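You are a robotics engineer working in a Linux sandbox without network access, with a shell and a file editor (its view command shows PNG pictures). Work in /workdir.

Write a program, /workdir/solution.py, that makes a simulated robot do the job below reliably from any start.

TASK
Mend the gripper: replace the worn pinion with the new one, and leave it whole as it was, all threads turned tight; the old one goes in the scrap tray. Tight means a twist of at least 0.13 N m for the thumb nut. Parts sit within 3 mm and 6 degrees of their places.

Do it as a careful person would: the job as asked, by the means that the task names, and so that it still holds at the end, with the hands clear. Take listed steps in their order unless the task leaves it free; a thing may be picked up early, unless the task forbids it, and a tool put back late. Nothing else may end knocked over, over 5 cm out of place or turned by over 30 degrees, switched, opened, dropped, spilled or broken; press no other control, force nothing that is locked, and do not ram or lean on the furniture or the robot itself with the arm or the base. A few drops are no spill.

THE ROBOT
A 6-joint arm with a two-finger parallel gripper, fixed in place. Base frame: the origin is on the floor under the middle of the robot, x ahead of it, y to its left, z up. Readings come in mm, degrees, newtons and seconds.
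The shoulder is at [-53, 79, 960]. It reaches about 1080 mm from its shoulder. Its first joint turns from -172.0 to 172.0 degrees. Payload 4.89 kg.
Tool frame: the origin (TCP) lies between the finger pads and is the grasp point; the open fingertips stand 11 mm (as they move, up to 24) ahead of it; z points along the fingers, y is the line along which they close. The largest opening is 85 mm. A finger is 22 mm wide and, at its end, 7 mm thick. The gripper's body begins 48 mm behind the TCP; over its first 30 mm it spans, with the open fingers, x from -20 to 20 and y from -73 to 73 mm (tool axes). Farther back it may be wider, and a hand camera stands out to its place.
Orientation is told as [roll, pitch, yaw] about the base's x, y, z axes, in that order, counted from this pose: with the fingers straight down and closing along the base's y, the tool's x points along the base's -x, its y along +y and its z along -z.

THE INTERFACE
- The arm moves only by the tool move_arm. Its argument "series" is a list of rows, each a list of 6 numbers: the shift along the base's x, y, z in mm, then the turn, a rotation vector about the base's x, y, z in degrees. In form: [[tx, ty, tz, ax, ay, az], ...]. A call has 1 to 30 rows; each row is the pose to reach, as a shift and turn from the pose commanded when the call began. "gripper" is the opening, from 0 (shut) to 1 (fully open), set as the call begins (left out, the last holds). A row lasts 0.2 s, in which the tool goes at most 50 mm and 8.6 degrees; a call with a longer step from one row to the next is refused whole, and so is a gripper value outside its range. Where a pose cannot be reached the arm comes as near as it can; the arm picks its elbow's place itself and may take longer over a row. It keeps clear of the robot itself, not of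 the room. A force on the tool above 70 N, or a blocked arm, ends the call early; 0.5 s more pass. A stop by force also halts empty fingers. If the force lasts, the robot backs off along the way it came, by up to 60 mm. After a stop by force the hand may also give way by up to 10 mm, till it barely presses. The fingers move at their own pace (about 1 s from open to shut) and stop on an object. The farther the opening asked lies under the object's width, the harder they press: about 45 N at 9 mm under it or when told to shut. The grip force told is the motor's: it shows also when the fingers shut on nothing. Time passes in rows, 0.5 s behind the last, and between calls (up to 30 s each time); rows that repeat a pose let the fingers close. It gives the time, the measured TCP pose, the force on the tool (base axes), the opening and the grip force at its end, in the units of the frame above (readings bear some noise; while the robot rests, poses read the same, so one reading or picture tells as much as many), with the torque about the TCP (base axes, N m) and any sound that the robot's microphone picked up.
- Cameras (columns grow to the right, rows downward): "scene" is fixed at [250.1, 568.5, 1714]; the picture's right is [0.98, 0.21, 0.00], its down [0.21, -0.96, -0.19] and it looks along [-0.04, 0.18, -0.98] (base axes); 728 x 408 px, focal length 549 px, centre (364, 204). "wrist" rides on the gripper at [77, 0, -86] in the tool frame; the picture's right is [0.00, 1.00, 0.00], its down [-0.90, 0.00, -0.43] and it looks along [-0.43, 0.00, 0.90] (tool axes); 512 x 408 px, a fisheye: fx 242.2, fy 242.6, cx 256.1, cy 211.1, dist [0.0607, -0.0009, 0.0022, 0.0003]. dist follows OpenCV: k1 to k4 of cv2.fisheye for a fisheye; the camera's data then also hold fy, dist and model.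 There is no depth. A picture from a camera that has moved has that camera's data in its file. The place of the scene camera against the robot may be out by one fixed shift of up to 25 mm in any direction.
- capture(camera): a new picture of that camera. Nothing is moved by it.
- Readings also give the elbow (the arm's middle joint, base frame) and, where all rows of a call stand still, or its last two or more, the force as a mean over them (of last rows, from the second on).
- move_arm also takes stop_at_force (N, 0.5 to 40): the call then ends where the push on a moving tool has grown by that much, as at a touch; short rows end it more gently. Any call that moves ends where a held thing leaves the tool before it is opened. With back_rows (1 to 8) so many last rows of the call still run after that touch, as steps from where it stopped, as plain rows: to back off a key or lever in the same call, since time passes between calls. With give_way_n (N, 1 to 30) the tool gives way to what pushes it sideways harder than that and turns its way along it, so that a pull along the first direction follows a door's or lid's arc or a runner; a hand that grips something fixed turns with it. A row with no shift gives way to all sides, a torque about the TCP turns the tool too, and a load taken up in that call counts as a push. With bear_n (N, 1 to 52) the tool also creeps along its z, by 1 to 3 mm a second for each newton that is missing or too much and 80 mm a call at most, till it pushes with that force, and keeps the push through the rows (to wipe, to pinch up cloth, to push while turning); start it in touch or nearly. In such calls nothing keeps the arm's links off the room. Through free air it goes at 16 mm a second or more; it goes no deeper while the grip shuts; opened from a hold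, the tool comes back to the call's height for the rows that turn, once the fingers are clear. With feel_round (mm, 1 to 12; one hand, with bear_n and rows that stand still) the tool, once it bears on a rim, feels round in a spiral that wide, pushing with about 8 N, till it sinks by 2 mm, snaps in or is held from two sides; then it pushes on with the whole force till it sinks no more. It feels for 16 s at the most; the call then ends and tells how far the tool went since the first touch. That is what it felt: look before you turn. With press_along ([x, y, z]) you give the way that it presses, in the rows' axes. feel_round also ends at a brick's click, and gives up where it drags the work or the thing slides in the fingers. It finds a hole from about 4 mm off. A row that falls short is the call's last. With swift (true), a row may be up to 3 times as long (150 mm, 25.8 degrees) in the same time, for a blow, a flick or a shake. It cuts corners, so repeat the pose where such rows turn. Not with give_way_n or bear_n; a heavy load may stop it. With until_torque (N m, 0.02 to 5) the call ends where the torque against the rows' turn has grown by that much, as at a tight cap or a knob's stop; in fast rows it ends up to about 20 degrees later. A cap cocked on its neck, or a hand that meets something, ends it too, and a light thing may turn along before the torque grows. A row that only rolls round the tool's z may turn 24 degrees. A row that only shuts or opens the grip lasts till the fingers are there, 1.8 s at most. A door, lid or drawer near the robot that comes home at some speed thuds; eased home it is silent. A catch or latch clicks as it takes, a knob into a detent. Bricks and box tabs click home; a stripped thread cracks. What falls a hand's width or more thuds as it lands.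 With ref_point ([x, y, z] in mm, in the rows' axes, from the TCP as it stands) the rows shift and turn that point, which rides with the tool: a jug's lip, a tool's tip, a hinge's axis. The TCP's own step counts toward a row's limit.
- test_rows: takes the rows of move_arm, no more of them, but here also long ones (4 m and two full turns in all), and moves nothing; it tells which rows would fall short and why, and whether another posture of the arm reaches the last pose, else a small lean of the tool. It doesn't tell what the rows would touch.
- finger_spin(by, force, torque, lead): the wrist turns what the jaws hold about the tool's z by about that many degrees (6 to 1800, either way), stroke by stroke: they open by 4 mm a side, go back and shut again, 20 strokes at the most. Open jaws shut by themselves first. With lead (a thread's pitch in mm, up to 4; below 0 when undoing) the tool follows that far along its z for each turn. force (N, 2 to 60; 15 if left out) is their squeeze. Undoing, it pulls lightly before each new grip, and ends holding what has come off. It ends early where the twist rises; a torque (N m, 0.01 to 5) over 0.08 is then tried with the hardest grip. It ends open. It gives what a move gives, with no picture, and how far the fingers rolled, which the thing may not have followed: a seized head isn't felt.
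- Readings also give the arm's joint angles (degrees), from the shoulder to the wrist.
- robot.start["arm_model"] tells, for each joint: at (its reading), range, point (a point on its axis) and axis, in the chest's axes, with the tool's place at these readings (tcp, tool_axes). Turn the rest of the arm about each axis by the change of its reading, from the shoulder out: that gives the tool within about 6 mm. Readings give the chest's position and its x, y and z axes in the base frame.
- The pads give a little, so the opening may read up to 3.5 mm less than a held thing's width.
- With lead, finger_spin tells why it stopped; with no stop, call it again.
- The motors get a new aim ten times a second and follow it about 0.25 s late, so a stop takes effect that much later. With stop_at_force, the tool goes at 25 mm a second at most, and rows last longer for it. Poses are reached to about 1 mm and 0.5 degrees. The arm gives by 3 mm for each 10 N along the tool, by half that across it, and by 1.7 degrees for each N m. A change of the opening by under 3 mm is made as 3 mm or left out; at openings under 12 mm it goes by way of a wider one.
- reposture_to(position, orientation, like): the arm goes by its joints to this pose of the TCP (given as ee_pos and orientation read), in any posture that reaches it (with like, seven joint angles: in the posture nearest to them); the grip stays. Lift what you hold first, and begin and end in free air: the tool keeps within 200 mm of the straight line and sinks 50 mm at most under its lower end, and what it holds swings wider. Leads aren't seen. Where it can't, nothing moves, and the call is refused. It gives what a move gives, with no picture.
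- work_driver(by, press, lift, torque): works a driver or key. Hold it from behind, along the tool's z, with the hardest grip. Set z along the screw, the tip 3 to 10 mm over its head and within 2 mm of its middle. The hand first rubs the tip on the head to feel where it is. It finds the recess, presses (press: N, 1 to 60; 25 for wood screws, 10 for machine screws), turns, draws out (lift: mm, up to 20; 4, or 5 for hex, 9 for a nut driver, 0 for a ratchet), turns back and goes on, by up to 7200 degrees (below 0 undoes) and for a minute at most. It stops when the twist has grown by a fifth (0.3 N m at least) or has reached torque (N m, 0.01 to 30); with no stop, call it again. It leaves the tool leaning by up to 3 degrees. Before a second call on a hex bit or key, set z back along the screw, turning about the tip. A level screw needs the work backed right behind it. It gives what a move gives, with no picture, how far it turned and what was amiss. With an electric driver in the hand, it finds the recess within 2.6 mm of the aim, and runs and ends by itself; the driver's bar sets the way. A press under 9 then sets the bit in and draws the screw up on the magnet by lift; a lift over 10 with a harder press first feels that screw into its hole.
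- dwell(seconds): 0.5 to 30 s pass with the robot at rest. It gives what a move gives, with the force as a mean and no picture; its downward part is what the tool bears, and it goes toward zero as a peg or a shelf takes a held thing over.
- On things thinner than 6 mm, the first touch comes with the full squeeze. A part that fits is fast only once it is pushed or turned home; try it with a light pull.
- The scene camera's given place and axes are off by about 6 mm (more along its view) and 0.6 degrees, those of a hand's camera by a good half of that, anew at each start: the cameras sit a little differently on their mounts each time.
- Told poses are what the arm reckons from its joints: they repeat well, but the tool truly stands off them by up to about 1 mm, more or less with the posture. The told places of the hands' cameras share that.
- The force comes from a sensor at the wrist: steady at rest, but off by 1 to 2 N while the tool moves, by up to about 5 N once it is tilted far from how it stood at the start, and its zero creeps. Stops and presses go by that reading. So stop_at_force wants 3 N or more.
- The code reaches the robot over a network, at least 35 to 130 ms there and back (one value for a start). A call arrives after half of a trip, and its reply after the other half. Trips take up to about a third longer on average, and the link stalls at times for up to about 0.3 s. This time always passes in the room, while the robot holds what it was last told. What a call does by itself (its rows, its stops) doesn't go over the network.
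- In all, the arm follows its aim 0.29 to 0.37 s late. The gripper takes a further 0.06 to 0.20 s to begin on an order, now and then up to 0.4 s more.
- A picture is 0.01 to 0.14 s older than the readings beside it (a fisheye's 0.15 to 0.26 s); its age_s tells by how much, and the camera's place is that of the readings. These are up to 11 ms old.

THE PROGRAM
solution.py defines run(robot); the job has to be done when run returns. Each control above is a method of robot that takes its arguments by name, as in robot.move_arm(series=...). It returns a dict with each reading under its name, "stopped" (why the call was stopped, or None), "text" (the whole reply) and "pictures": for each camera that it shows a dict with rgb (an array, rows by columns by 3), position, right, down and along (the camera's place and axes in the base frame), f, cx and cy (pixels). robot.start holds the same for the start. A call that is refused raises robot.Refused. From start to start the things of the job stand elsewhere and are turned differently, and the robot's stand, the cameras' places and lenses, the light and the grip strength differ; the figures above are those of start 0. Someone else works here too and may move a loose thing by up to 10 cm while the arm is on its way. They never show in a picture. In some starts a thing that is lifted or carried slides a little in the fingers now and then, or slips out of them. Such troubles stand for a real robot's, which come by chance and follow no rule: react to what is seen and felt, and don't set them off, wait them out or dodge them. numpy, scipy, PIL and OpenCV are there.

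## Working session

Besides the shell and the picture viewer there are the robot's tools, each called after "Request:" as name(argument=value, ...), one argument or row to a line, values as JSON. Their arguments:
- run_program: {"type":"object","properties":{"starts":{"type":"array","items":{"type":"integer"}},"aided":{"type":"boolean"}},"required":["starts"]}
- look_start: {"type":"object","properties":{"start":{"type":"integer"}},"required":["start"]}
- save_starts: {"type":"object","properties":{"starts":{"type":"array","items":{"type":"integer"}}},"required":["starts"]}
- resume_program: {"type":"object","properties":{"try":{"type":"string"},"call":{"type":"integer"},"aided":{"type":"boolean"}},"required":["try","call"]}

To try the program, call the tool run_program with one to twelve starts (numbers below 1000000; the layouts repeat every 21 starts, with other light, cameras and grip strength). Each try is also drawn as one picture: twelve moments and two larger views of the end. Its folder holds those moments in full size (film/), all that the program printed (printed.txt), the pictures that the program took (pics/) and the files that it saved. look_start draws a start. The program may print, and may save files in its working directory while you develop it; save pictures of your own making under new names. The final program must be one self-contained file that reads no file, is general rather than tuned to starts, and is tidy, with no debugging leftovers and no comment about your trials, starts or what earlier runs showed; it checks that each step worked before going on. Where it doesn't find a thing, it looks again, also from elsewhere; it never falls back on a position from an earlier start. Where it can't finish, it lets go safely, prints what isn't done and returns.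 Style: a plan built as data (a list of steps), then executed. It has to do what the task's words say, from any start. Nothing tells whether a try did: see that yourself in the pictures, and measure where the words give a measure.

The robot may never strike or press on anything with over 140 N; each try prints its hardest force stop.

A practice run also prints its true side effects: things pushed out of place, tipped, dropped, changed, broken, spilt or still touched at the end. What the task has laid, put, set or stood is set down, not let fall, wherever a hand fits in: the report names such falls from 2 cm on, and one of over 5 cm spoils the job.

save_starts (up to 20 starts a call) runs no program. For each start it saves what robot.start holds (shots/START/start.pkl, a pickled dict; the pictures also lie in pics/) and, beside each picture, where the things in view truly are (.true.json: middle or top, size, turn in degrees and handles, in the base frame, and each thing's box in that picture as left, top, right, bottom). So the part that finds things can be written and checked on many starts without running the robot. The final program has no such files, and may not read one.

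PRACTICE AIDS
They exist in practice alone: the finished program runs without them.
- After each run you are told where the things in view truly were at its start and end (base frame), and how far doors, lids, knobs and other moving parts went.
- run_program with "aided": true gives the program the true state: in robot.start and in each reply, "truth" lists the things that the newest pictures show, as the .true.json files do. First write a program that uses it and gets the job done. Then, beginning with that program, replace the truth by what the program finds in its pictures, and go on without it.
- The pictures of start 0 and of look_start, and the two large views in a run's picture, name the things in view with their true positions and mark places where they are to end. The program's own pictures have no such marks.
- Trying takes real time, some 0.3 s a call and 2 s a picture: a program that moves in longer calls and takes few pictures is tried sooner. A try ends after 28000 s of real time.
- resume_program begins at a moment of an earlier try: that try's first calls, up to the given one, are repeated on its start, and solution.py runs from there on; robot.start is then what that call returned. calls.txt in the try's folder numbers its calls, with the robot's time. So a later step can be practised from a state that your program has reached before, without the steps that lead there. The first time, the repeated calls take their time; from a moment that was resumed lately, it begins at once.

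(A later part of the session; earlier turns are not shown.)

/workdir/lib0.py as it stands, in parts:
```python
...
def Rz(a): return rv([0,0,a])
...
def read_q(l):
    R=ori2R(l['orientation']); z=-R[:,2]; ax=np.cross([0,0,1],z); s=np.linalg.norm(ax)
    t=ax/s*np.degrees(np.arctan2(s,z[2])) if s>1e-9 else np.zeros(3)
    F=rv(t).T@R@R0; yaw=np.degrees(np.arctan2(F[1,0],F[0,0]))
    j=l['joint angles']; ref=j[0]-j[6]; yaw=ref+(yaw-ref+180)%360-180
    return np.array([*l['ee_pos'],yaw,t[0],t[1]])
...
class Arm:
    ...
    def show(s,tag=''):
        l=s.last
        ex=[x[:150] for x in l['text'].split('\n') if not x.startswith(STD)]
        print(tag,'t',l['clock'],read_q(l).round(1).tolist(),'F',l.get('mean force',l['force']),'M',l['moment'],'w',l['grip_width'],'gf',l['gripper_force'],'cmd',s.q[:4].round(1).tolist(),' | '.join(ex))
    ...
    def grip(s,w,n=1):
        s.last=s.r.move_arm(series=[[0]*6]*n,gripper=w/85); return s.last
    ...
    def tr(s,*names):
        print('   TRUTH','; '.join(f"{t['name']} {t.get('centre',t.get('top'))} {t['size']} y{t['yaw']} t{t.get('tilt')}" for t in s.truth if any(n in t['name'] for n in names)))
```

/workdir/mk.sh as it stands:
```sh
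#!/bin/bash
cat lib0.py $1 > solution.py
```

View /workdir/tmp/v.png

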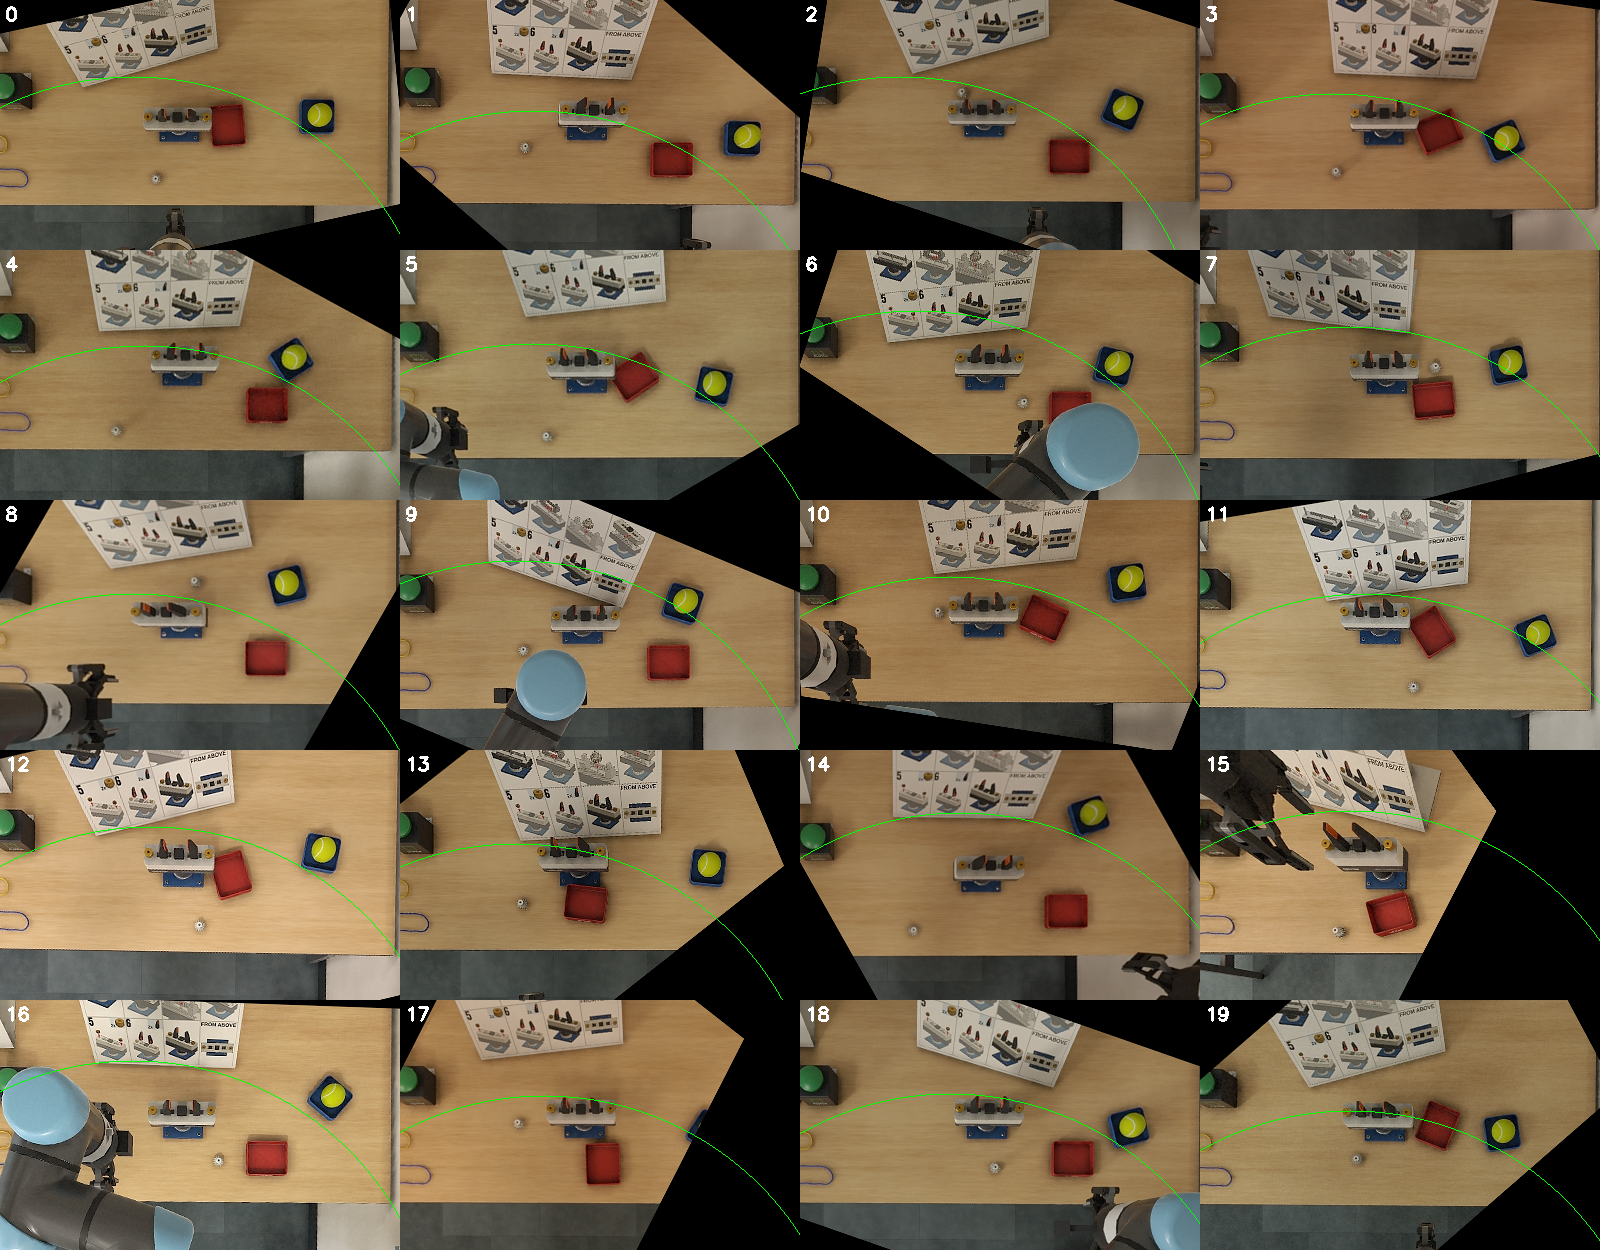

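View /workdir/tmp/w.png

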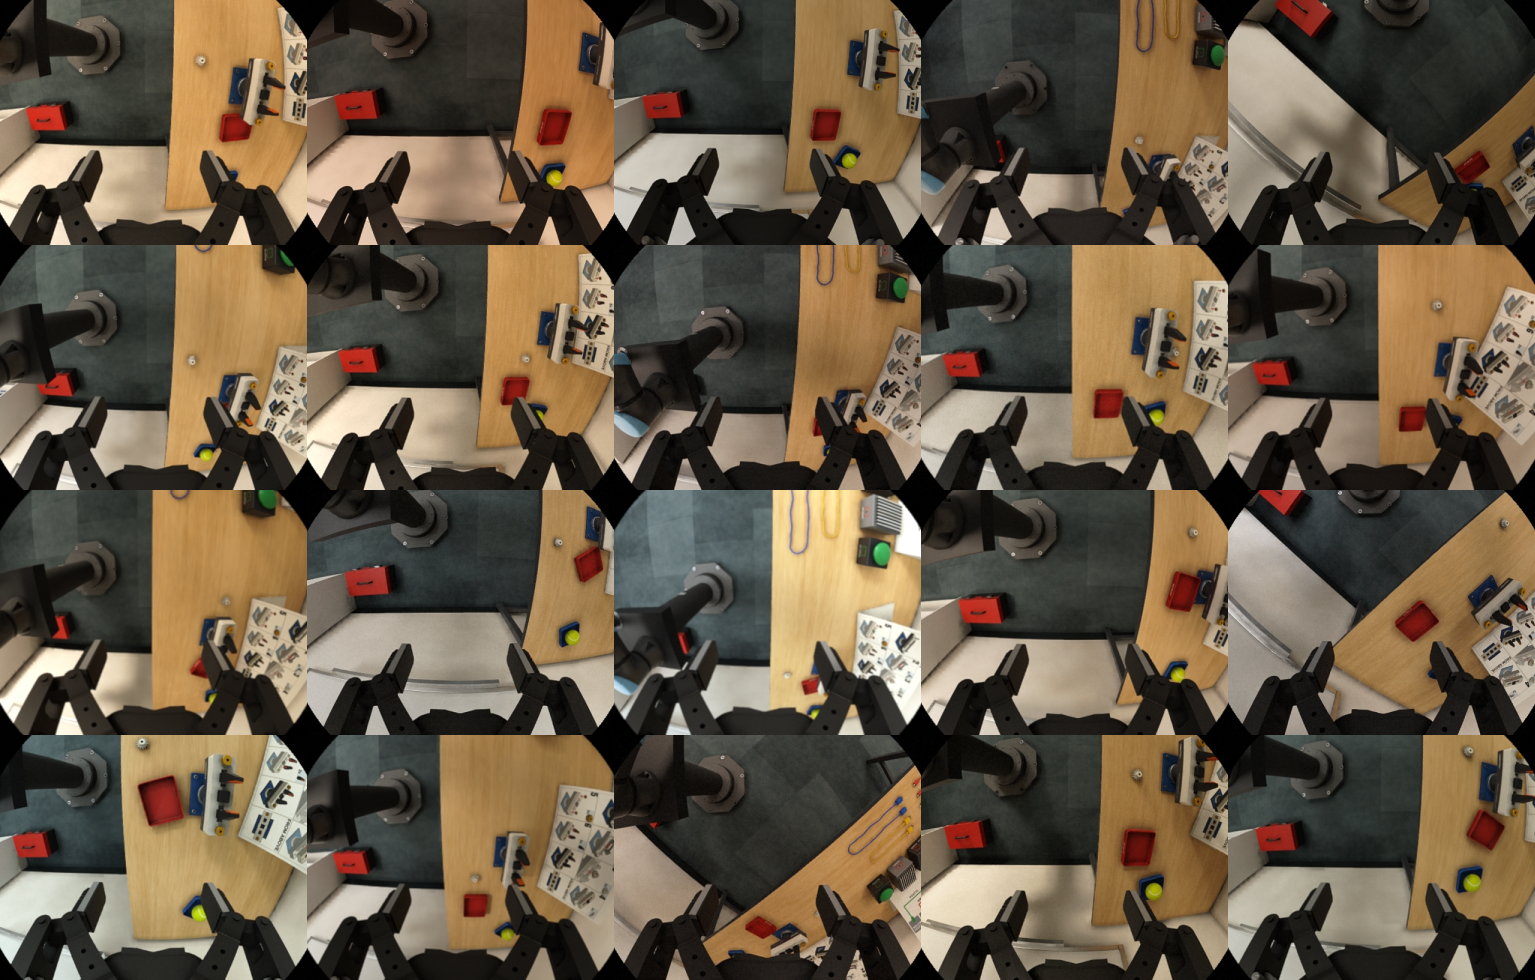

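```bash
cd /workdir; cat > e10.py <<'EOF'
def near(a,name,p):
    c=[t for t in a.truth if t['name']==name and 'centre' in t]
    if not c: return None
    t=min(c,key=lambda t:np.linalg.norm(np.array(t['centre'])[:len(p)]-p)); return t
def j1(p):
    return np.degrees(np.arctan2(p[1],p[0]-60)-np.arcsin(134/np.hypot(p[0]-60,p[1])))
def lean(p):
    r=np.hypot(p[0]-60,p[1]); 
    for t in range(0,30):
        s,c=np.sin(np.radians(t)),np.cos(np.radians(t))
        if np.hypot(np.sqrt(r*r-134**2)-242*s-100*c,p[2]+242*c-100*s-960)<808: break
    a=np.radians(j1(p)); return (t*np.sin(a),-t*np.cos(a))
def run(robot):
    a=Arm(robot); a.truth=robot.start['truth']; cnt=[0]
    def pic(tag):
        cnt[0]+=1; a.pic(f'{cnt[0]:03d}{tag}')
    def go(p,yaw=None,**kw): return a.go(p,yaw,lean(p),**kw)
    cov=near(a,'gear cover',[0,0]); S=np.array([*cov['centre'][:2],0]); phi=cov['yaw']
    def W(x,y,z): return S+Rz(phi)@[x,y,z]
    def view(c,yaw,tag):
        go(c+Rz(yaw)@[77,0,-86],yaw,hold=2); pic(tag)
    view(W(0,-200,1150),phi+90,'hi')
    view(W(220,-150,1120),phi+90,'hi')
    view(W(-220,-150,1120),phi+90,'hi')
    view(W(-40,-10,1025),phi,'cal')
    view(W(0,15,1025),phi-50,'cal')
    view(W(0,-50,1025),phi+90,'cal')
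    view(W(40,-10,1025),phi+180,'cal')
    def rel(name):
        t=near(a,name,np.array(a.last['ee_pos']))
        if t is None: return None
        q=read_q(a.last); d=Rz(-q[3])@(np.array(t['centre'])-q[:3])
        return [*d.round(0).tolist(),round((t['yaw']-q[3]+180)%360-180),t['tilt'],a.last['grip_width']]
    def carry(name,p,yaw,zg,to,zt,w):
        go([p[0],p[1],945],yaw,grip=w); 
        if zg<800: go([p[0],p[1],zg+70],hold=2); pic('pre')
        go([p[0],p[1],zg+30]); go([p[0],p[1],zg],stop_at_force=8,step=5); a.grip(0); pic('held'); print(name,'held',a.last['clock'],rel(name))
        for k,(pp,yy) in enumerate([([p[0],p[1],zg+20],yaw),([p[0],p[1],945],yaw),([to[0],to[1],945],phi+90),([to[0],to[1],zt+10],phi+90)]):
            go(pp,yy,hold=1)
            if a.last['stopped'] or 'heard' in a.last['text']: a.show('   ev')
            if k in (1,3) or a.last['stopped']: pic('carry'); print('    ',k,rel(name))
            if a.last['stopped'] or a.last['grip_width']<5:
                go([a.p[0],a.p[1],945],grip=50,hold=4); pic('drop'); a.tr(name); return False
        go([to[0],to[1],zt-8],stop_at_force=4,step=2); a.grip(w); go([to[0],to[1],zt+70],hold=2); pic('left'); go([to[0],to[1],945]); return True
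    spots=[W(-200,-40,0),W(-300,-60,0),W(-330,-160,0),W(-100,-110,0)]
    where=[]
    for sx,sp in ((-39,spots[0]),(39,spots[1])):
        ok=carry('gripper finger',W(sx,0,0),phi,872,sp,769,40)
        if ok: where.append(sp)
    for k in range(5):
        if not where: break
        p=where.pop(0); go([p[0],p[1],945],phi+90,hold=2); pic('over')
        t=near(a,'gripper finger',p[:2])
        if t is None or t['tilt']>5: continue
        free=[s for s in spots[:3] if all(np.linalg.norm(s[:2]-np.array(u['centre'][:2]))>70 for u in a.truth if 'centre' in u)]
        to=free[0] if free else t['centre']
        y=phi+90+(t['yaw']-phi)%180-90
        if carry('gripper finger',t['centre'],y,769,to,769,40): where.append(to)
EOF
./mk.sh e10.py
```

```text
(no output)
```

Request:
run_program(
  starts=[0,1,2,3,4,5,8,12],
  aided=true,
)

```text
start 0: the program ran to its end; ended at 175 s after 146 calls; force stops 0; side effects: none; picture: runs/013_start0/film.png
truly, at the start (base frame, mm): new pinion middle [141.0, 609.0, 751.0], turned 129.0 degrees; gear cover middle [210.0, 770.0, 835.0], turned 0.0 degrees; toothed slide middle [219.0, 775.0, 835.0], turned -180.0 degrees; thumb nut middle [132.0, 770.0, 850.0], turned 0.0 degrees; gripper finger middle [171.0, 770.0, 876.0], turned 0.0 degrees; thumb nut middle [288.0, 770.0, 850.0], turned 0.0 degrees; gripper finger middle [249.0, 770.0, 876.0], turned -180.0 degrees; scrap tray top [353.0, 766.0, 744.0], turned 94.0 degrees
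truly, at the end (base frame, mm): new pinion middle [141.0, 609.0, 751.0], turned 129.0 degrees; gear cover middle [210.0, 770.0, 835.0], turned 0.0 degrees; toothed slide middle [201.0, 765.0, 835.0], turned 0.0 degrees; toothed slide middle [219.0, 775.0, 835.0], turned -180.0 degrees; thumb nut middle [132.0, 770.0, 850.0], turned 0.0 degrees; gripper finger middle [10.0, 730.0, 773.0], turned 90.0 degrees; thumb nut middle [288.0, 770.0, 850.0], turned 0.0 degrees; gripper finger middle [-121.0, 611.0, 773.0], turned -90.0 degrees; scrap tray top [353.0, 766.0, 744.0], turned 94.0 degrees; leaflet middle [96.0, 1033.0, 873.0], turned 16.0 degrees; scrap tray middle [353.0, 766.0, 752.0], turned 94.0 degrees
gripper finger held 33.2 [0.0, -0.0, 4.0, 0, 0, 22.1]
   ev t 34.3 [170.6, 769.8, 891.9, 0.1, 0.0, 0.0] F [0.3, 0.4, -0.8] M [-0.06, 0.03, 0.0] w 22.1 gf 45.3 cmd [171.0, 770.0, 892.0, 0.0] heard: pop
     1 [0.0, 0.0, 4.0, 0, 0, 22.1]
     3 [1.0, 0.0, 4.0, 0, 0, 22.1]
gripper finger held 54.4 [-0.0, -0.0, 4.0, 180, 0, 22.1]
   ev t 55.6 [249.4, 770.3, 891.7, 0.3, -0.1, -0.0] F [0.7, 0.5, -0.9] M [-0.07, 0.08, -0.01] w 22.1 gf 45.1 cmd [249.0, 770.0, 892.0, 0.0] heard: pop
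     1 [-0.0, -0.0, 5.0, 180, 0, 22.1]
     3 [-0.0, 0.0, 4.0, 180, 0, 22.1]
gripper finger held 77.3 [0.0, 0.0, 4.0, 0, 0, 22.1]
     1 [1.0, 0.0, 4.0, 0, 0, 22.1]
     3 [-0.0, 0.0, 4.0, 0, 0, 22.1]
gripper finger held 98.8 [-0.0, -0.0, 4.0, -180, 0, 22.1]
     1 [0.0, 0.0, 4.0, -180, 0, 22.1]
     3 [-0.0, 0.0, 4.0, -180, 0, 22.1]
gripper finger held 120.0 [-0.0, -0.0, 4.0, 0, 0, 22.1]
     1 [0.0, 0.0, 4.0, 0, 0, 22.1]
     3 [-0.0, 0.0, 4.0, 0, 0, 22.1]
gripper finger held 141.1 [0.0, 0.0, 4.0, -180, 0, 22.1]
     1 [1.0, -0.0, 4.0, -180, 0, 22.1]
     3 [1.0, 0.0, 4.0, -180, 0, 22.1]
gripper finger held 162.5 [0.0, 0.0, 4.0, 0, 0, 22.1]
     1 [0.0, 0.0, 4.0, 0, 0, 22.1]
     3 [-0.0, 0.0, 5.0, 0, 0, 22.1]

start 1: the program ran to its end; ended at 175 s after 146 calls; force stops 0; side effects: none; picture: runs/013_start1/film.png
truly, at the start (base frame, mm): new pinion middle [25.0, 796.0, 751.0], turned 143.0 degrees; gear cover middle [210.0, 870.0, 835.0], turned 0.0 degrees; thumb nut middle [132.0, 870.0, 850.0], turned 0.0 degrees; gripper finger middle [171.0, 870.0, 876.0], turned 0.0 degrees; thumb nut middle [288.0, 870.0, 850.0], turned 0.0 degrees; gripper finger middle [249.0, 870.0, 876.0], turned -180.0 degrees; scrap tray top [460.0, 760.0, 744.0], turned 0.0 degrees; scrap tray middle [460.0, 760.0, 752.0], turned 0.0 degrees
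truly, at the end (base frame, mm): new pinion middle [25.0, 796.0, 751.0], turned 143.0 degrees; gear cover middle [210.0, 870.0, 835.0], turned 0.0 degrees; toothed slide middle [201.0, 865.0, 835.0], turned 0.0 degrees; toothed slide middle [219.0, 875.0, 835.0], turned -180.0 degrees; thumb nut middle [132.0, 870.0, 850.0], turned 0.0 degrees; gripper finger middle [-119.0, 709.0, 773.0], turned 90.0 degrees; thumb nut middle [288.0, 870.0, 850.0], turned 0.0 degrees; gripper finger middle [-88.0, 809.0, 773.0], turned -90.0 degrees; scrap tray top [460.0, 760.0, 744.0], turned 0.0 degrees
gripper finger held 33.5 [0.0, 0.0, 4.0, 0, 0, 22.1]
   ev t 34.7 [170.8, 869.8, 891.7, 0.1, 0.0, -0.2] F [0.0, -0.1, -0.8] M [0.02, -0.01, 0.01] w 22.1 gf 44.3 cmd [171.0, 870.0, 892.0, 0.0] heard: pop
     1 [0.0, 0.0, 4.0, 0, 0, 22.1]
     3 [0.0, -1.0, 4.0, 0, 0, 22.1]
gripper finger held 55.0 [-0.0, 0.0, 4.0, 180, 0, 22.1]
   ev t 56.2 [249.5, 870.1, 892.1, 0.3, -0.2, -0.4] F [-0.3, 0.0, -0.7] M [0.01, -0.05, 0.02] w 22.1 gf 43.5 cmd [249.0, 870.0, 892.0, 0.0] heard: pop
     1 [-1.0, -0.0, 6.0, 180, 1, 22.1]
     3 [-1.0, -1.0, 4.0, 180, 0, 22.1]
gripper finger held 77.9 [-1.0, -1.0, 4.0, 0, 0, 22.1]
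     1 [-0.0, -1.0, 4.0, 0, 0, 22.1]
     3 [-0.0, -1.0, 4.0, 0, 0, 22.1]
gripper finger held 99.7 [-1.0, -0.0, 4.0, -180, 0, 22.1]
     1 [-0.0, -0.0, 4.0, -180, 0, 22.1]
     3 [-1.0, -0.0, 4.0, -180, 0, 22.1]
gripper finger held 120.8 [-0.0, -1.0, 4.0, 0, 0, 22.1]
     1 [-1.0, 0.0, 4.0, 0, 0, 22.1]
     3 [-1.0, -1.0, 5.0, 0, 0, 22.1]
gripper finger held 141.8 [1.0, -1.0, 4.0, 180, 0, 22.1]
     1 [0.0, -1.0, 4.0, 180, 0, 22.1]
     3 [1.0, -1.0, 4.0, 180, 0, 22.1]
gripper finger held 162.7 [1.0, -0.0, 4.0, 0, 0, 22.1]
     1 [0.0, -1.0, 5.0, 0, 0, 22.1]
     3 [1.0, -0.0, 4.0, 0, 0, 22.1]

start 2: the program ran to its end; ended at 168 s after 146 calls; force stops 0; side effects: none; picture: runs/013_start2/film.png
truly, at the start (base frame, mm): new pinion middle [246.0, 850.0, 751.0], turned 117.0 degrees; gear cover middle [310.0, 770.0, 835.0], turned 0.0 degrees; toothed slide middle [319.0, 775.0, 835.0], turned -180.0 degrees; thumb nut middle [232.0, 770.0, 850.0], turned 0.0 degrees; gripper finger middle [271.0, 770.0, 876.0], turned 0.0 degrees; thumb nut middle [388.0, 770.0, 850.0], turned 0.0 degrees; gripper finger middle [349.0, 770.0, 876.0], turned -180.0 degrees; scrap tray top [560.0, 660.0, 744.0], turned 0.0 degrees
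truly, at the end (base frame, mm): new pinion middle [246.0, 850.0, 751.0], turned 117.0 degrees; gear cover middle [310.0, 770.0, 835.0], turned 0.0 degrees; toothed slide middle [301.0, 765.0, 835.0], turned 0.0 degrees; toothed slide middle [319.0, 775.0, 835.0], turned -180.0 degrees; thumb nut middle [232.0, 770.0, 850.0], turned 0.0 degrees; gripper finger middle [110.0, 730.0, 773.0], turned 90.0 degrees; thumb nut middle [388.0, 770.0, 850.0], turned 0.0 degrees; gripper finger middle [-20.0, 609.0, 773.0], turned -90.0 degrees; scrap tray top [560.0, 660.0, 744.0], turned 0.0 degrees; leaflet middle [273.0, 1056.0, 873.0], turned 15.0 degrees
gripper finger held 32.5 [-0.0, -0.0, 4.0, 0, 0, 21.8]
   ev t 33.5 [271.3, 770.3, 892.3, 0.2, -0.2, -0.1] F [0.1, 0.2, -0.3] M [-0.02, 0.0, -0.03] w 21.8 gf 35.2 cmd [271.0, 770.0, 892.0, 0.0] heard: pop
     1 [-0.0, -0.0, 4.0, 0, 0, 21.8]
     3 [-0.0, -0.0, 4.0, 0, 0, 21.8]
gripper finger held 52.9 [0.0, 0.0, 5.0, 180, 1, 21.8]
   ev t 54.0 [349.0, 770.8, 892.3, 0.3, 0.1, 0.2] F [0.5, 0.1, -0.7] M [-0.01, 0.06, -0.03] w 21.8 gf 36.0 cmd [349.0, 770.0, 892.0, 0.0] heard: pop
     1 [0.0, 0.0, 5.0, 180, 1, 21.8]
     3 [-0.0, -0.0, 5.0, 180, 0, 21.8]
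gripper finger held 74.7 [0.0, -0.0, 4.0, 0, 0, 21.8]
     1 [-0.0, -0.0, 4.0, 0, 0, 21.8]
     3 [0.0, 0.0, 4.0, 0, 0, 21.8]
gripper finger held 95.1 [-0.0, 0.0, 4.0, 180, 0, 21.8]
     1 [0.0, -0.0, 4.0, 180, 0, 21.8]
     3 [-0.0, -0.0, 4.0, 180, 0, 21.8]
gripper finger held 115.7 [-0.0, -0.0, 4.0, 0, 0, 21.8]
     1 [-0.0, -0.0, 4.0, 0, 0, 21.8]
     3 [-0.0, 0.0, 4.0, 0, 0, 21.8]
gripper finger held 135.9 [-0.0, 0.0, 4.0, 180, 0, 21.8]
     1 [-1.0, -0.0, 4.0, 180, 0, 21.8]
     3 [0.0, -0.0, 4.0, 180, 0, 21.8]
gripper finger held 156.3 [0.0, -0.0, 4.0, 0, 0, 21.8]
     1 [0.0, -0.0, 4.0, 0, 0, 21.8]
     3 [0.0, 0.0, 4.0, 0, 0, 21.8]

start 3: the program ran to its end; ended at 181 s after 146 calls; force stops 0; side effects: none; picture: runs/013_start3/film.png
truly, at the start (base frame, mm): new pinion middle [70.0, 689.0, 751.0], turned -178.0 degrees; gear cover middle [210.0, 820.0, 835.0], turned 0.0 degrees; thumb nut middle [132.0, 820.0, 850.0], turned 0.0 degrees; gripper finger middle [171.0, 820.0, 876.0], turned 0.0 degrees; thumb nut middle [288.0, 820.0, 850.0], turned 0.0 degrees; gripper finger middle [249.0, 820.0, 876.0], turned -180.0 degrees; scrap tray top [372.0, 804.0, 744.0], turned -158.0 degrees
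truly, at the end (base frame, mm): new pinion middle [70.0, 689.0, 751.0], turned -178.0 degrees; gear cover middle [210.0, 820.0, 835.0], turned 0.0 degrees; toothed slide middle [201.0, 815.0, 835.0], turned 0.0 degrees; toothed slide middle [219.0, 825.0, 835.0], turned -180.0 degrees; thumb nut middle [132.0, 820.0, 850.0], turned 0.0 degrees; gripper finger middle [11.0, 780.0, 773.0], turned 90.0 degrees; thumb nut middle [288.0, 820.0, 850.0], turned 0.0 degrees; gripper finger middle [-120.0, 660.0, 773.0], turned -90.0 degrees; scrap tray top [372.0, 804.0, 744.0], turned -158.0 degrees; leaflet middle [277.0, 1071.0, 873.0], turned -3.0 degrees; scrap tray middle [372.0, 804.0, 752.0], turned -158.0 degrees
gripper finger held 33.9 [-0.0, -0.0, 4.0, 0, 0, 22.0]
   ev t 35.1 [171.5, 820.0, 891.7, 0.1, -0.1, -0.2] F [0.1, 0.1, -0.9] M [-0.01, 0.03, 0.0] w 22.0 gf 37.7 cmd [171.0, 820.0, 892.0, 0.0] heard: pop
     1 [-1.0, -0.0, 4.0, 0, 0, 22.0]
     3 [-1.0, -0.0, 4.0, 0, 0, 22.0]
gripper finger held 55.8 [-1.0, -0.0, 4.0, -180, 0, 22.0]
   ev t 57.0 [249.5, 819.9, 891.7, -0.1, -0.1, 0.1] F [0.2, 0.7, -0.9] M [-0.11, 0.02, 0.0] w 22.0 gf 37.8 cmd [249.0, 820.0, 892.0, 0.0] heard: pop
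     1 [-0.0, -0.0, 4.0, -180, 0, 22.0]
     3 [-1.0, -0.0, 4.0, -180, 0, 22.0]
gripper finger held 79.3 [0.0, 0.0, 4.0, 0, 0, 22.0]
     1 [0.0, 0.0, 4.0, 0, 0, 22.0]
     3 [-0.0, -0.0, 4.0, 0, 0, 22.0]
gripper finger held 101.5 [1.0, -1.0, 4.0, -180, 0, 22.0]
     1 [1.0, -1.0, 4.0, -180, 0, 22.0]
     3 [1.0, -0.0, 4.0, -180, 0, 22.0]
gripper finger held 123.7 [0.0, -0.0, 4.0, 0, 0, 22.0]
     1 [0.0, -0.0, 4.0, 0, 0, 22.0]
     3 [-0.0, -1.0, 4.0, 0, 0, 22.0]
gripper finger held 145.9 [0.0, 0.0, 4.0, 180, 0, 22.0]
     1 [1.0, 0.0, 4.0, 180, 0, 22.0]
     3 [0.0, -1.0, 4.0, 180, 0, 22.0]
gripper finger held 168.4 [0.0, -0.0, 4.0, 0, 0, 22.0]
     1 [0.0, -0.0, 4.0, 0, 0, 22.0]
     3 [0.0, -1.0, 5.0, 0, 0, 22.0]

start 4: the program ran to its end; ended at 191 s after 146 calls; force stops 0; side effects: none; picture: runs/013_start4/film.png
truly, at the start (base frame, mm): new pinion middle [459.0, 509.0, 751.0], turned -75.0 degrees; gear cover middle [728.0, 502.0, 835.0], turned -45.0 degrees; thumb nut middle [673.0, 557.0, 850.0], turned -45.0 degrees; gripper finger middle [701.0, 530.0, 876.0], turned -45.0 degrees; thumb nut middle [783.0, 447.0, 850.0], turned -45.0 degrees; gripper finger middle [756.0, 475.0, 876.0], turned 135.0 degrees; scrap tray top [827.0, 248.0, 744.0], turned -45.0 degrees
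truly, at the end (base frame, mm): new pinion middle [459.0, 509.0, 751.0], turned -75.0 degrees; gear cover middle [728.0, 502.0, 835.0], turned -45.0 degrees; toothed slide middle [718.0, 505.0, 835.0], turned -45.0 degrees; toothed slide middle [738.0, 500.0, 835.0], turned 135.0 degrees; thumb nut middle [673.0, 557.0, 850.0], turned -45.0 degrees; gripper finger middle [559.0, 615.0, 773.0], turned 45.0 degrees; thumb nut middle [783.0, 447.0, 850.0], turned -45.0 degrees; gripper finger middle [381.0, 622.0, 773.0], turned -135.0 degrees; scrap tray top [827.0, 248.0, 744.0], turned -45.0 degrees; leaflet middle [851.0, 686.0, 873.0], turned -43.0 degrees
gripper finger held 35.1 [-0.0, -0.0, 5.0, 0, 1, 22.0]
   ev t 36.6 [700.5, 529.2, 891.9, -45.0, -0.2, 0.1] F [-0.2, 0.2, -1.0] M [-0.03, -0.03, 0.0] w 22.0 gf 35.0 cmd [700.4, 529.6, 892.0, -45.0] heard: pop
     1 [6.0, 0.0, -18.0, 0, 20, 22.0]
     3 [4.0, 0.0, -17.0, 0, 18, 22.0]
gripper finger held 58.3 [-1.0, -0.0, 4.0, -180, 0, 22.0]
   ev t 59.7 [756.1, 474.5, 891.8, -45.0, 0.4, 0.2] F [0.0, 0.1, -0.6] M [0.0, 0.0, -0.01] w 22.0 gf 35.1 cmd [755.6, 474.4, 892.0, -45.0] heard: pop
     1 [-0.0, 0.0, 5.0, -180, 0, 22.0]
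     3 [-1.0, 0.0, 4.0, -180, 0, 22.0]
gripper finger held 83.1 [-0.0, -0.0, 4.0, 0, 0, 22.0]
     1 [-0.0, -0.0, 4.0, 0, 0, 22.0]
     3 [-0.0, 0.0, 4.0, 0, 0, 22.0]
gripper finger held 106.6 [1.0, -0.0, 4.0, 180, 0, 22.0]
     1 [1.0, -0.0, 3.0, 180, 0, 22.0]
     3 [2.0, 0.0, 4.0, 180, 0, 22.0]
gripper finger held 130.1 [1.0, 0.0, 4.0, 0, 0, 22.0]
     1 [1.0, 0.0, 4.0, 0, 0, 22.0]
     3 [1.0, -0.0, 4.0, 0, 0, 22.0]
gripper finger held 153.5 [-0.0, -0.0, 4.0, -180, 0, 22.0]
     1 [-0.0, -0.0, 4.0, -180, 0, 22.0]
     3 [-0.0, -0.0, 4.0, -180, 0, 22.0]
gripper finger held 177.2 [0.0, 0.0, 4.0, 0, 0, 22.0]
     1 [1.0, -1.0, 4.0, 0, 0, 22.0]
     3 [1.0, -0.0, 4.0, 0, 0, 22.0]

start 5: the program ran to its end; ended at 167 s after 143 calls; force stops 1, the hardest at 70 N; side effects: none; picture: runs/013_start5/film.png
truly, at the start (base frame, mm): new pinion middle [94.0, 640.0, 751.0], turned 177.0 degrees; gear cover middle [210.0, 820.0, 835.0], turned 0.0 degrees; thumb nut middle [132.0, 820.0, 850.0], turned 0.0 degrees; gripper finger middle [171.0, 820.0, 876.0], turned 0.0 degrees; thumb nut middle [288.0, 820.0, 850.0], turned 0.0 degrees; gripper finger middle [249.0, 820.0, 876.0], turned -180.0 degrees; scrap tray top [351.0, 812.0, 744.0], turned -146.0 degrees
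truly, at the end (base frame, mm): new pinion middle [94.0, 640.0, 751.0], turned 177.0 degrees; gear cover middle [210.0, 820.0, 835.0], turned 0.0 degrees; toothed slide middle [201.0, 814.0, 835.0], turned 0.0 degrees; toothed slide middle [219.0, 825.0, 835.0], turned -180.0 degrees; thumb nut middle [132.0, 820.0, 850.0], turned 0.0 degrees; gripper finger middle [-120.0, 662.0, 773.0], turned 91.0 degrees; thumb nut middle [288.0, 820.0, 850.0], turned 0.0 degrees; gripper finger middle [-91.0, 760.0, 773.0], turned -90.0 degrees; scrap tray top [351.0, 812.0, 744.0], turned -146.0 degrees
gripper finger held 32.9 [0.0, -0.0, 3.0, 0, 0, 22.0]
   ev t 34.0 [170.9, 819.9, 891.9, 0.0, -0.1, 0.1] F [0.5, 0.3, -1.3] M [-0.04, 0.06, -0.02] w 22.0 gf 35.1 cmd [171.0, 820.0, 892.0, 0.0] heard: pop
     1 [0.0, 0.0, 4.0, 0, 0, 22.0]
     3 [-0.0, 0.0, 4.0, 0, 0, 22.0]
gripper finger held 53.8 [-0.0, -1.0, 4.0, 180, 0, 22.0]
   ev t 55.0 [249.5, 820.1, 891.5, 0.2, 0.2, 0.4] F [0.0, 0.3, -0.9] M [-0.04, 0.0, 0.0] w 22.0 gf 34.8 cmd [249.0, 820.0, 892.0, 0.0] heard: pop
     1 [-0.0, -0.0, 4.0, 180, 0, 22.0]
     3 [-1.0, 1.0, 4.0, -180, 0, 22.0]
gripper finger held 76.1 [-0.0, -0.0, 4.0, 0, 0, 22.0]
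     1 [2.0, 1.0, -15.0, 0, 5, 22.0]
   ev t 82.4 [-120.2, 660.6, 788.8, 90.4, -0.2, -0.1] F [0.0, 0.4, 0.0] M [-0.06, -0.01, 0.0] w 22.0 gf 34.7 cmd [-120.2, 660.6, 788.8, 90.4] stops so far: 1, the hardest at 70 N | stopped in row 5: the force on the tool passed its limit at 70 N (the readings are from after the stop); the commanded pose is now the measured one
     3 [2.0, -0.0, -15.0, 0, 1, 22.0]
   TRUTH gripper finger [-120.0, 662.0, 773.0] [22.0, 22.0, 66.0] y91.0 t0; gripper finger [-90.0, 759.0, 773.0] [22.0, 22.0, 66.0] y-90.0 t0
gripper finger held 93.3 [1.0, 0.0, 5.0, -180, 0, 22.0]
     1 [1.0, 0.0, 5.0, -180, 0, 22.0]
     3 [1.0, -0.0, 5.0, -180, 0, 22.0]
gripper finger held 113.8 [1.0, 0.0, 5.0, -180, 0, 22.0]
     1 [1.0, -0.0, 4.0, -180, 0, 22.0]
     3 [0.0, -0.0, 4.0, -180, 0, 22.0]
gripper finger held 134.1 [0.0, 0.0, 4.0, -180, 0, 22.0]
     1 [0.0, 0.0, 4.0, -180, 0, 22.0]
     3 [0.0, 0.0, 4.0, -180, 0, 22.0]
gripper finger held 154.4 [0.0, -0.0, 4.0, 180, 0, 22.0]
     1 [0.0, -1.0, 4.0, 180, 0, 22.0]
     3 [0.0, 0.0, 4.0, 180, 0, 22.0]

start 8: the program ran to its end; ended at 182 s after 146 calls; force stops 0; side effects: none; picture: runs/013_start8/film.png
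truly, at the start (base frame, mm): new pinion middle [253.0, 934.0, 751.0], turned 68.0 degrees; gear cover middle [210.0, 820.0, 835.0], turned 0.0 degrees; toothed slide middle [219.0, 825.0, 835.0], turned -180.0 degrees; thumb nut middle [132.0, 820.0, 850.0], turned 0.0 degrees; gripper finger middle [171.0, 820.0, 876.0], turned 0.0 degrees; thumb nut middle [288.0, 820.0, 850.0], turned 0.0 degrees; gripper finger middle [249.0, 820.0, 876.0], turned -180.0 degrees; scrap tray top [460.0, 710.0, 744.0], turned 0.0 degrees; scrap tray middle [460.0, 710.0, 752.0], turned 0.0 degrees
truly, at the end (base frame, mm): new pinion middle [253.0, 934.0, 751.0], turned 68.0 degrees; gear cover middle [210.0, 820.0, 835.0], turned 0.0 degrees; toothed slide middle [201.0, 815.0, 835.0], turned 0.0 degrees; toothed slide middle [219.0, 825.0, 835.0], turned -180.0 degrees; thumb nut middle [132.0, 820.0, 850.0], turned 0.0 degrees; gripper finger middle [10.0, 780.0, 773.0], turned 90.0 degrees; thumb nut middle [288.0, 820.0, 850.0], turned 0.0 degrees; gripper finger middle [-120.0, 660.0, 773.0], turned -90.0 degrees; scrap tray top [460.0, 710.0, 744.0], turned 0.0 degrees; leaflet middle [195.0, 1102.0, 873.0], turned 9.0 degrees
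gripper finger held 34.0 [0.0, 0.0, 4.0, 0, 0, 22.1]
   ev t 35.3 [170.8, 819.7, 892.3, 0.0, 0.0, 0.2] F [-0.9, -0.3, -0.3] M [0.02, -0.12, 0.0] w 22.1 gf 41.9 cmd [171.0, 820.0, 892.0, 0.0] heard: pop
     1 [0.0, 0.0, 4.0, 0, 0, 22.1]
     3 [1.0, -0.0, 4.0, 0, 0, 22.1]
gripper finger held 56.0 [-1.0, -0.0, 4.0, 180, 0, 22.1]
   ev t 57.2 [249.5, 819.8, 891.2, 0.1, 0.1, 0.3] F [-0.6, -0.5, -0.3] M [0.05, -0.1, 0.0] w 22.1 gf 42.2 cmd [249.0, 820.0, 892.0, 0.0] heard: pop
     1 [-1.0, 0.0, 4.0, 180, 0, 22.1]
     3 [-0.0, -0.0, 4.0, -180, 0, 22.1]
gripper finger held 79.4 [0.0, 0.0, 4.0, 0, 0, 22.1]
     1 [0.0, 0.0, 4.0, 0, 0, 22.1]
     3 [-0.0, 0.0, 4.0, 0, 0, 22.1]
gripper finger held 101.7 [1.0, -0.0, 4.0, -180, 0, 22.1]
     1 [0.0, -0.0, 4.0, -180, 0, 22.1]
     3 [0.0, 0.0, 4.0, -180, 0, 22.1]
gripper finger held 124.3 [-0.0, 0.0, 4.0, 0, 0, 22.1]
     1 [0.0, 0.0, 4.0, 0, 0, 22.1]
     3 [-0.0, 0.0, 5.0, 0, 0, 22.1]
gripper finger held 146.3 [0.0, 0.0, 4.0, -180, 0, 22.1]
     1 [-1.0, 0.0, 4.0, -180, 0, 22.1]
     3 [-0.0, 0.0, 4.0, -180, 0, 22.1]
gripper finger held 168.7 [1.0, 0.0, 4.0, 0, 0, 22.1]
     1 [-0.0, 0.0, 3.0, 0, 0, 22.1]
     3 [0.0, 0.0, 4.0, 0, 0, 22.1]

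start 12: the program ran to its end; ended at 179 s after 146 calls; force stops 0; side effects: none; picture: runs/013_start12/film.png
truly, at the start (base frame, mm): new pinion middle [211.0, 605.0, 751.0], turned 91.0 degrees; gear cover middle [160.0, 770.0, 835.0], turned 0.0 degrees; thumb nut middle [82.0, 770.0, 850.0], turned 0.0 degrees; gripper finger middle [121.0, 770.0, 876.0], turned 0.0 degrees; thumb nut middle [238.0, 770.0, 850.0], turned 0.0 degrees; gripper finger middle [199.0, 770.0, 876.0], turned -180.0 degrees; scrap tray top [298.0, 752.0, 744.0], turned -72.0 degrees
truly, at the end (base frame, mm): new pinion middle [211.0, 605.0, 751.0], turned 91.0 degrees; gear cover middle [160.0, 770.0, 835.0], turned 0.0 degrees; toothed slide middle [151.0, 765.0, 835.0], turned 0.0 degrees; toothed slide middle [169.0, 775.0, 835.0], turned -180.0 degrees; thumb nut middle [82.0, 770.0, 850.0], turned 0.0 degrees; gripper finger middle [-40.0, 729.0, 773.0], turned 90.0 degrees; thumb nut middle [238.0, 770.0, 850.0], turned 0.0 degrees; gripper finger middle [-170.0, 611.0, 773.0], turned -90.0 degrees; scrap tray top [298.0, 752.0, 744.0], turned -72.0 degrees; leaflet middle [80.0, 1011.0, 873.0], turned 15.0 degrees; scrap tray middle [298.0, 752.0, 752.0], turned -72.0 degrees
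gripper finger held 33.5 [0.0, -0.0, 4.0, 0, 0, 22.0]
   ev t 34.8 [120.8, 770.2, 892.1, 0.0, 0.0, 0.1] F [0.1, -0.7, -0.5] M [0.11, 0.0, 0.01] w 22.0 gf 44.5 cmd [121.0, 770.0, 892.0, 0.0] heard: pop
     1 [0.0, -0.0, 5.0, 0, 0, 22.0]
     3 [1.0, 0.0, 4.0, 0, 0, 22.0]
gripper finger held 55.4 [0.0, 0.0, 4.0, 180, 0, 22.0]
   ev t 56.6 [199.0, 769.7, 891.8, 0.3, 0.1, 0.2] F [-0.2, -0.7, -0.5] M [0.12, -0.03, -0.01] w 22.0 gf 43.9 cmd [199.0, 770.0, 892.0, 0.0] heard: pop
     1 [0.0, 0.0, 4.0, 180, 0, 22.0]
     3 [-0.0, 0.0, 5.0, 180, 0, 22.0]
gripper finger held 78.5 [-0.0, 0.0, 4.0, 0, 0, 22.0]
     1 [-1.0, 0.0, 4.0, 0, 0, 22.0]
     3 [-1.0, -0.0, 4.0, 0, 0, 22.0]
gripper finger held 100.5 [-0.0, 0.0, 4.0, -180, 0, 22.0]
     1 [0.0, 0.0, 4.0, -180, 0, 22.0]
     3 [1.0, -0.0, 4.0, -180, 0, 22.0]
gripper finger held 122.3 [-0.0, -0.0, 4.0, 0, 0, 22.0]
     1 [-1.0, -0.0, 4.0, 0, 0, 22.0]
     3 [-1.0, -0.0, 4.0, 0, 0, 22.0]
gripper finger held 144.1 [0.0, -0.0, 3.0, 180, 0, 22.0]
     1 [1.0, -1.0, 4.0, 180, 0, 22.0]
     3 [1.0, 0.0, 3.0, 180, 0, 22.0]
gripper finger held 166.2 [0.0, -0.0, 5.0, 0, 0, 22.0]
     1 [-0.0, -0.0, 4.0, 0, 0, 22.0]
     3 [-0.0, 1.0, 4.0, 0, 0, 22.0]
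```

```bash
cd /workdir; sed -n '1,/^def run/p' e10.py | head -n -1 > e11.py; cat >> e11.py <<'EOF'
def run(robot):
    import builtins
    f=open('log.txt','w')
    def print(*x): builtins.print(*x,file=f,flush=True)
    a=Arm(robot); a.truth=robot.start['truth']; cnt=[0]
    def pic(tag):
        cnt[0]+=1; a.pic(f'{cnt[0]:03d}{tag}')
    def go(p,yaw=None,**kw): return a.go(p,yaw,lean(p),**kw)
    cov=near(a,'gear cover',[0,0]); S=np.array([*cov['centre'][:2],0]); phi=cov['yaw']
    def W(x,y,z): return S+Rz(phi)@[x,y,z]
    def view(c,yaw,tag):
        go(c+Rz(yaw)@[77,0,-86],yaw,hold=2); pic(tag)
    view(W(0,-200,1150),phi+90,'hi')
    view(W(220,-150,1120),phi+90,'hi')
    view(W(-220,-150,1120),phi+90,'hi')
    view(W(-40,-10,1025),phi,'cal')
    view(W(0,15,1025),phi-50,'cal')
    view(W(0,-50,1025),phi+90,'cal')
    view(W(40,-10,1025),phi+180,'cal')
    name='new pinion'
    def rel():
        a.truth=a.last['truth']
        t=near(a,name,np.array(a.last['ee_pos']))
        if t is None: return None
        q=read_q(a.last); d=Rz(-q[3])@(np.array(t['centre'])-q[:3])
        return [*d.round(0).tolist(),round((t['yaw']-q[3]+180)%360-180),t['tilt'],a.last['grip_width'],a.last['gripper_force']]
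    spots=[W(-200,-100,0),W(-300,-60,0),W(-300,-150,0)]
    for k in range(12):
        view(W(-100,-100,1080),phi+90,'over')
        t=near(a,name,[0,0])
        if t is None or t['tilt']>5 or t['centre'][2]>753 or t['centre'][2]<749: print('END',t); break
        p=t['centre']; to=spots[k%3]
        loc=Rz(-phi)@(np.array(p)-S); yaw=phi+90
        if abs(loc[1])<70: yaw=phi if loc[0]<0 else phi+180
        elif loc[1]>0: yaw=phi+200
        go([p[0],p[1],945],yaw,grip=30); go([p[0],p[1],840],hold=2); pic('pre'); go([p[0],p[1],800]); go([p[0],p[1],774],stop_at_force=8,step=5); a.grip(0); pic('held'); r0=rel(); print('held',a.last['clock'],r0)
        path=[([p[0],p[1],z],yaw) for z in (784,804,834,880,945)]+[([to[0],to[1],945],phi+90),([to[0],to[1],880],phi+90),([to[0],to[1],810],phi+90)]
        ok=True
        for j,(pp,yy) in enumerate(path):
            go(pp,yy); r=rel()
            if a.last['stopped'] or 'heard' in a.last['text'] or r is None or np.abs(np.array(r[:3])-r0[:3]).max()>1.5 or r[4]>r0[4]+3:
                print('  EV',j,a.last['clock'],a.last['ee_pos'],r,a.last['stopped'],a.last.get('heard')); r0=r or r0; pic('slid')
            if a.last['stopped'] or a.last['grip_width']<5:
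                go([a.p[0],a.p[1],945],grip=50,hold=4); pic('drop'); print('  DROP',near(a,name,[0,0])); ok=False; break
        if ok:
            pic('carry'); go([to[0],to[1],765],stop_at_force=4,step=3); a.grip(30); go([to[0],to[1],945])
EOF
./mk.sh e11.py
```

```text
(no output)
```

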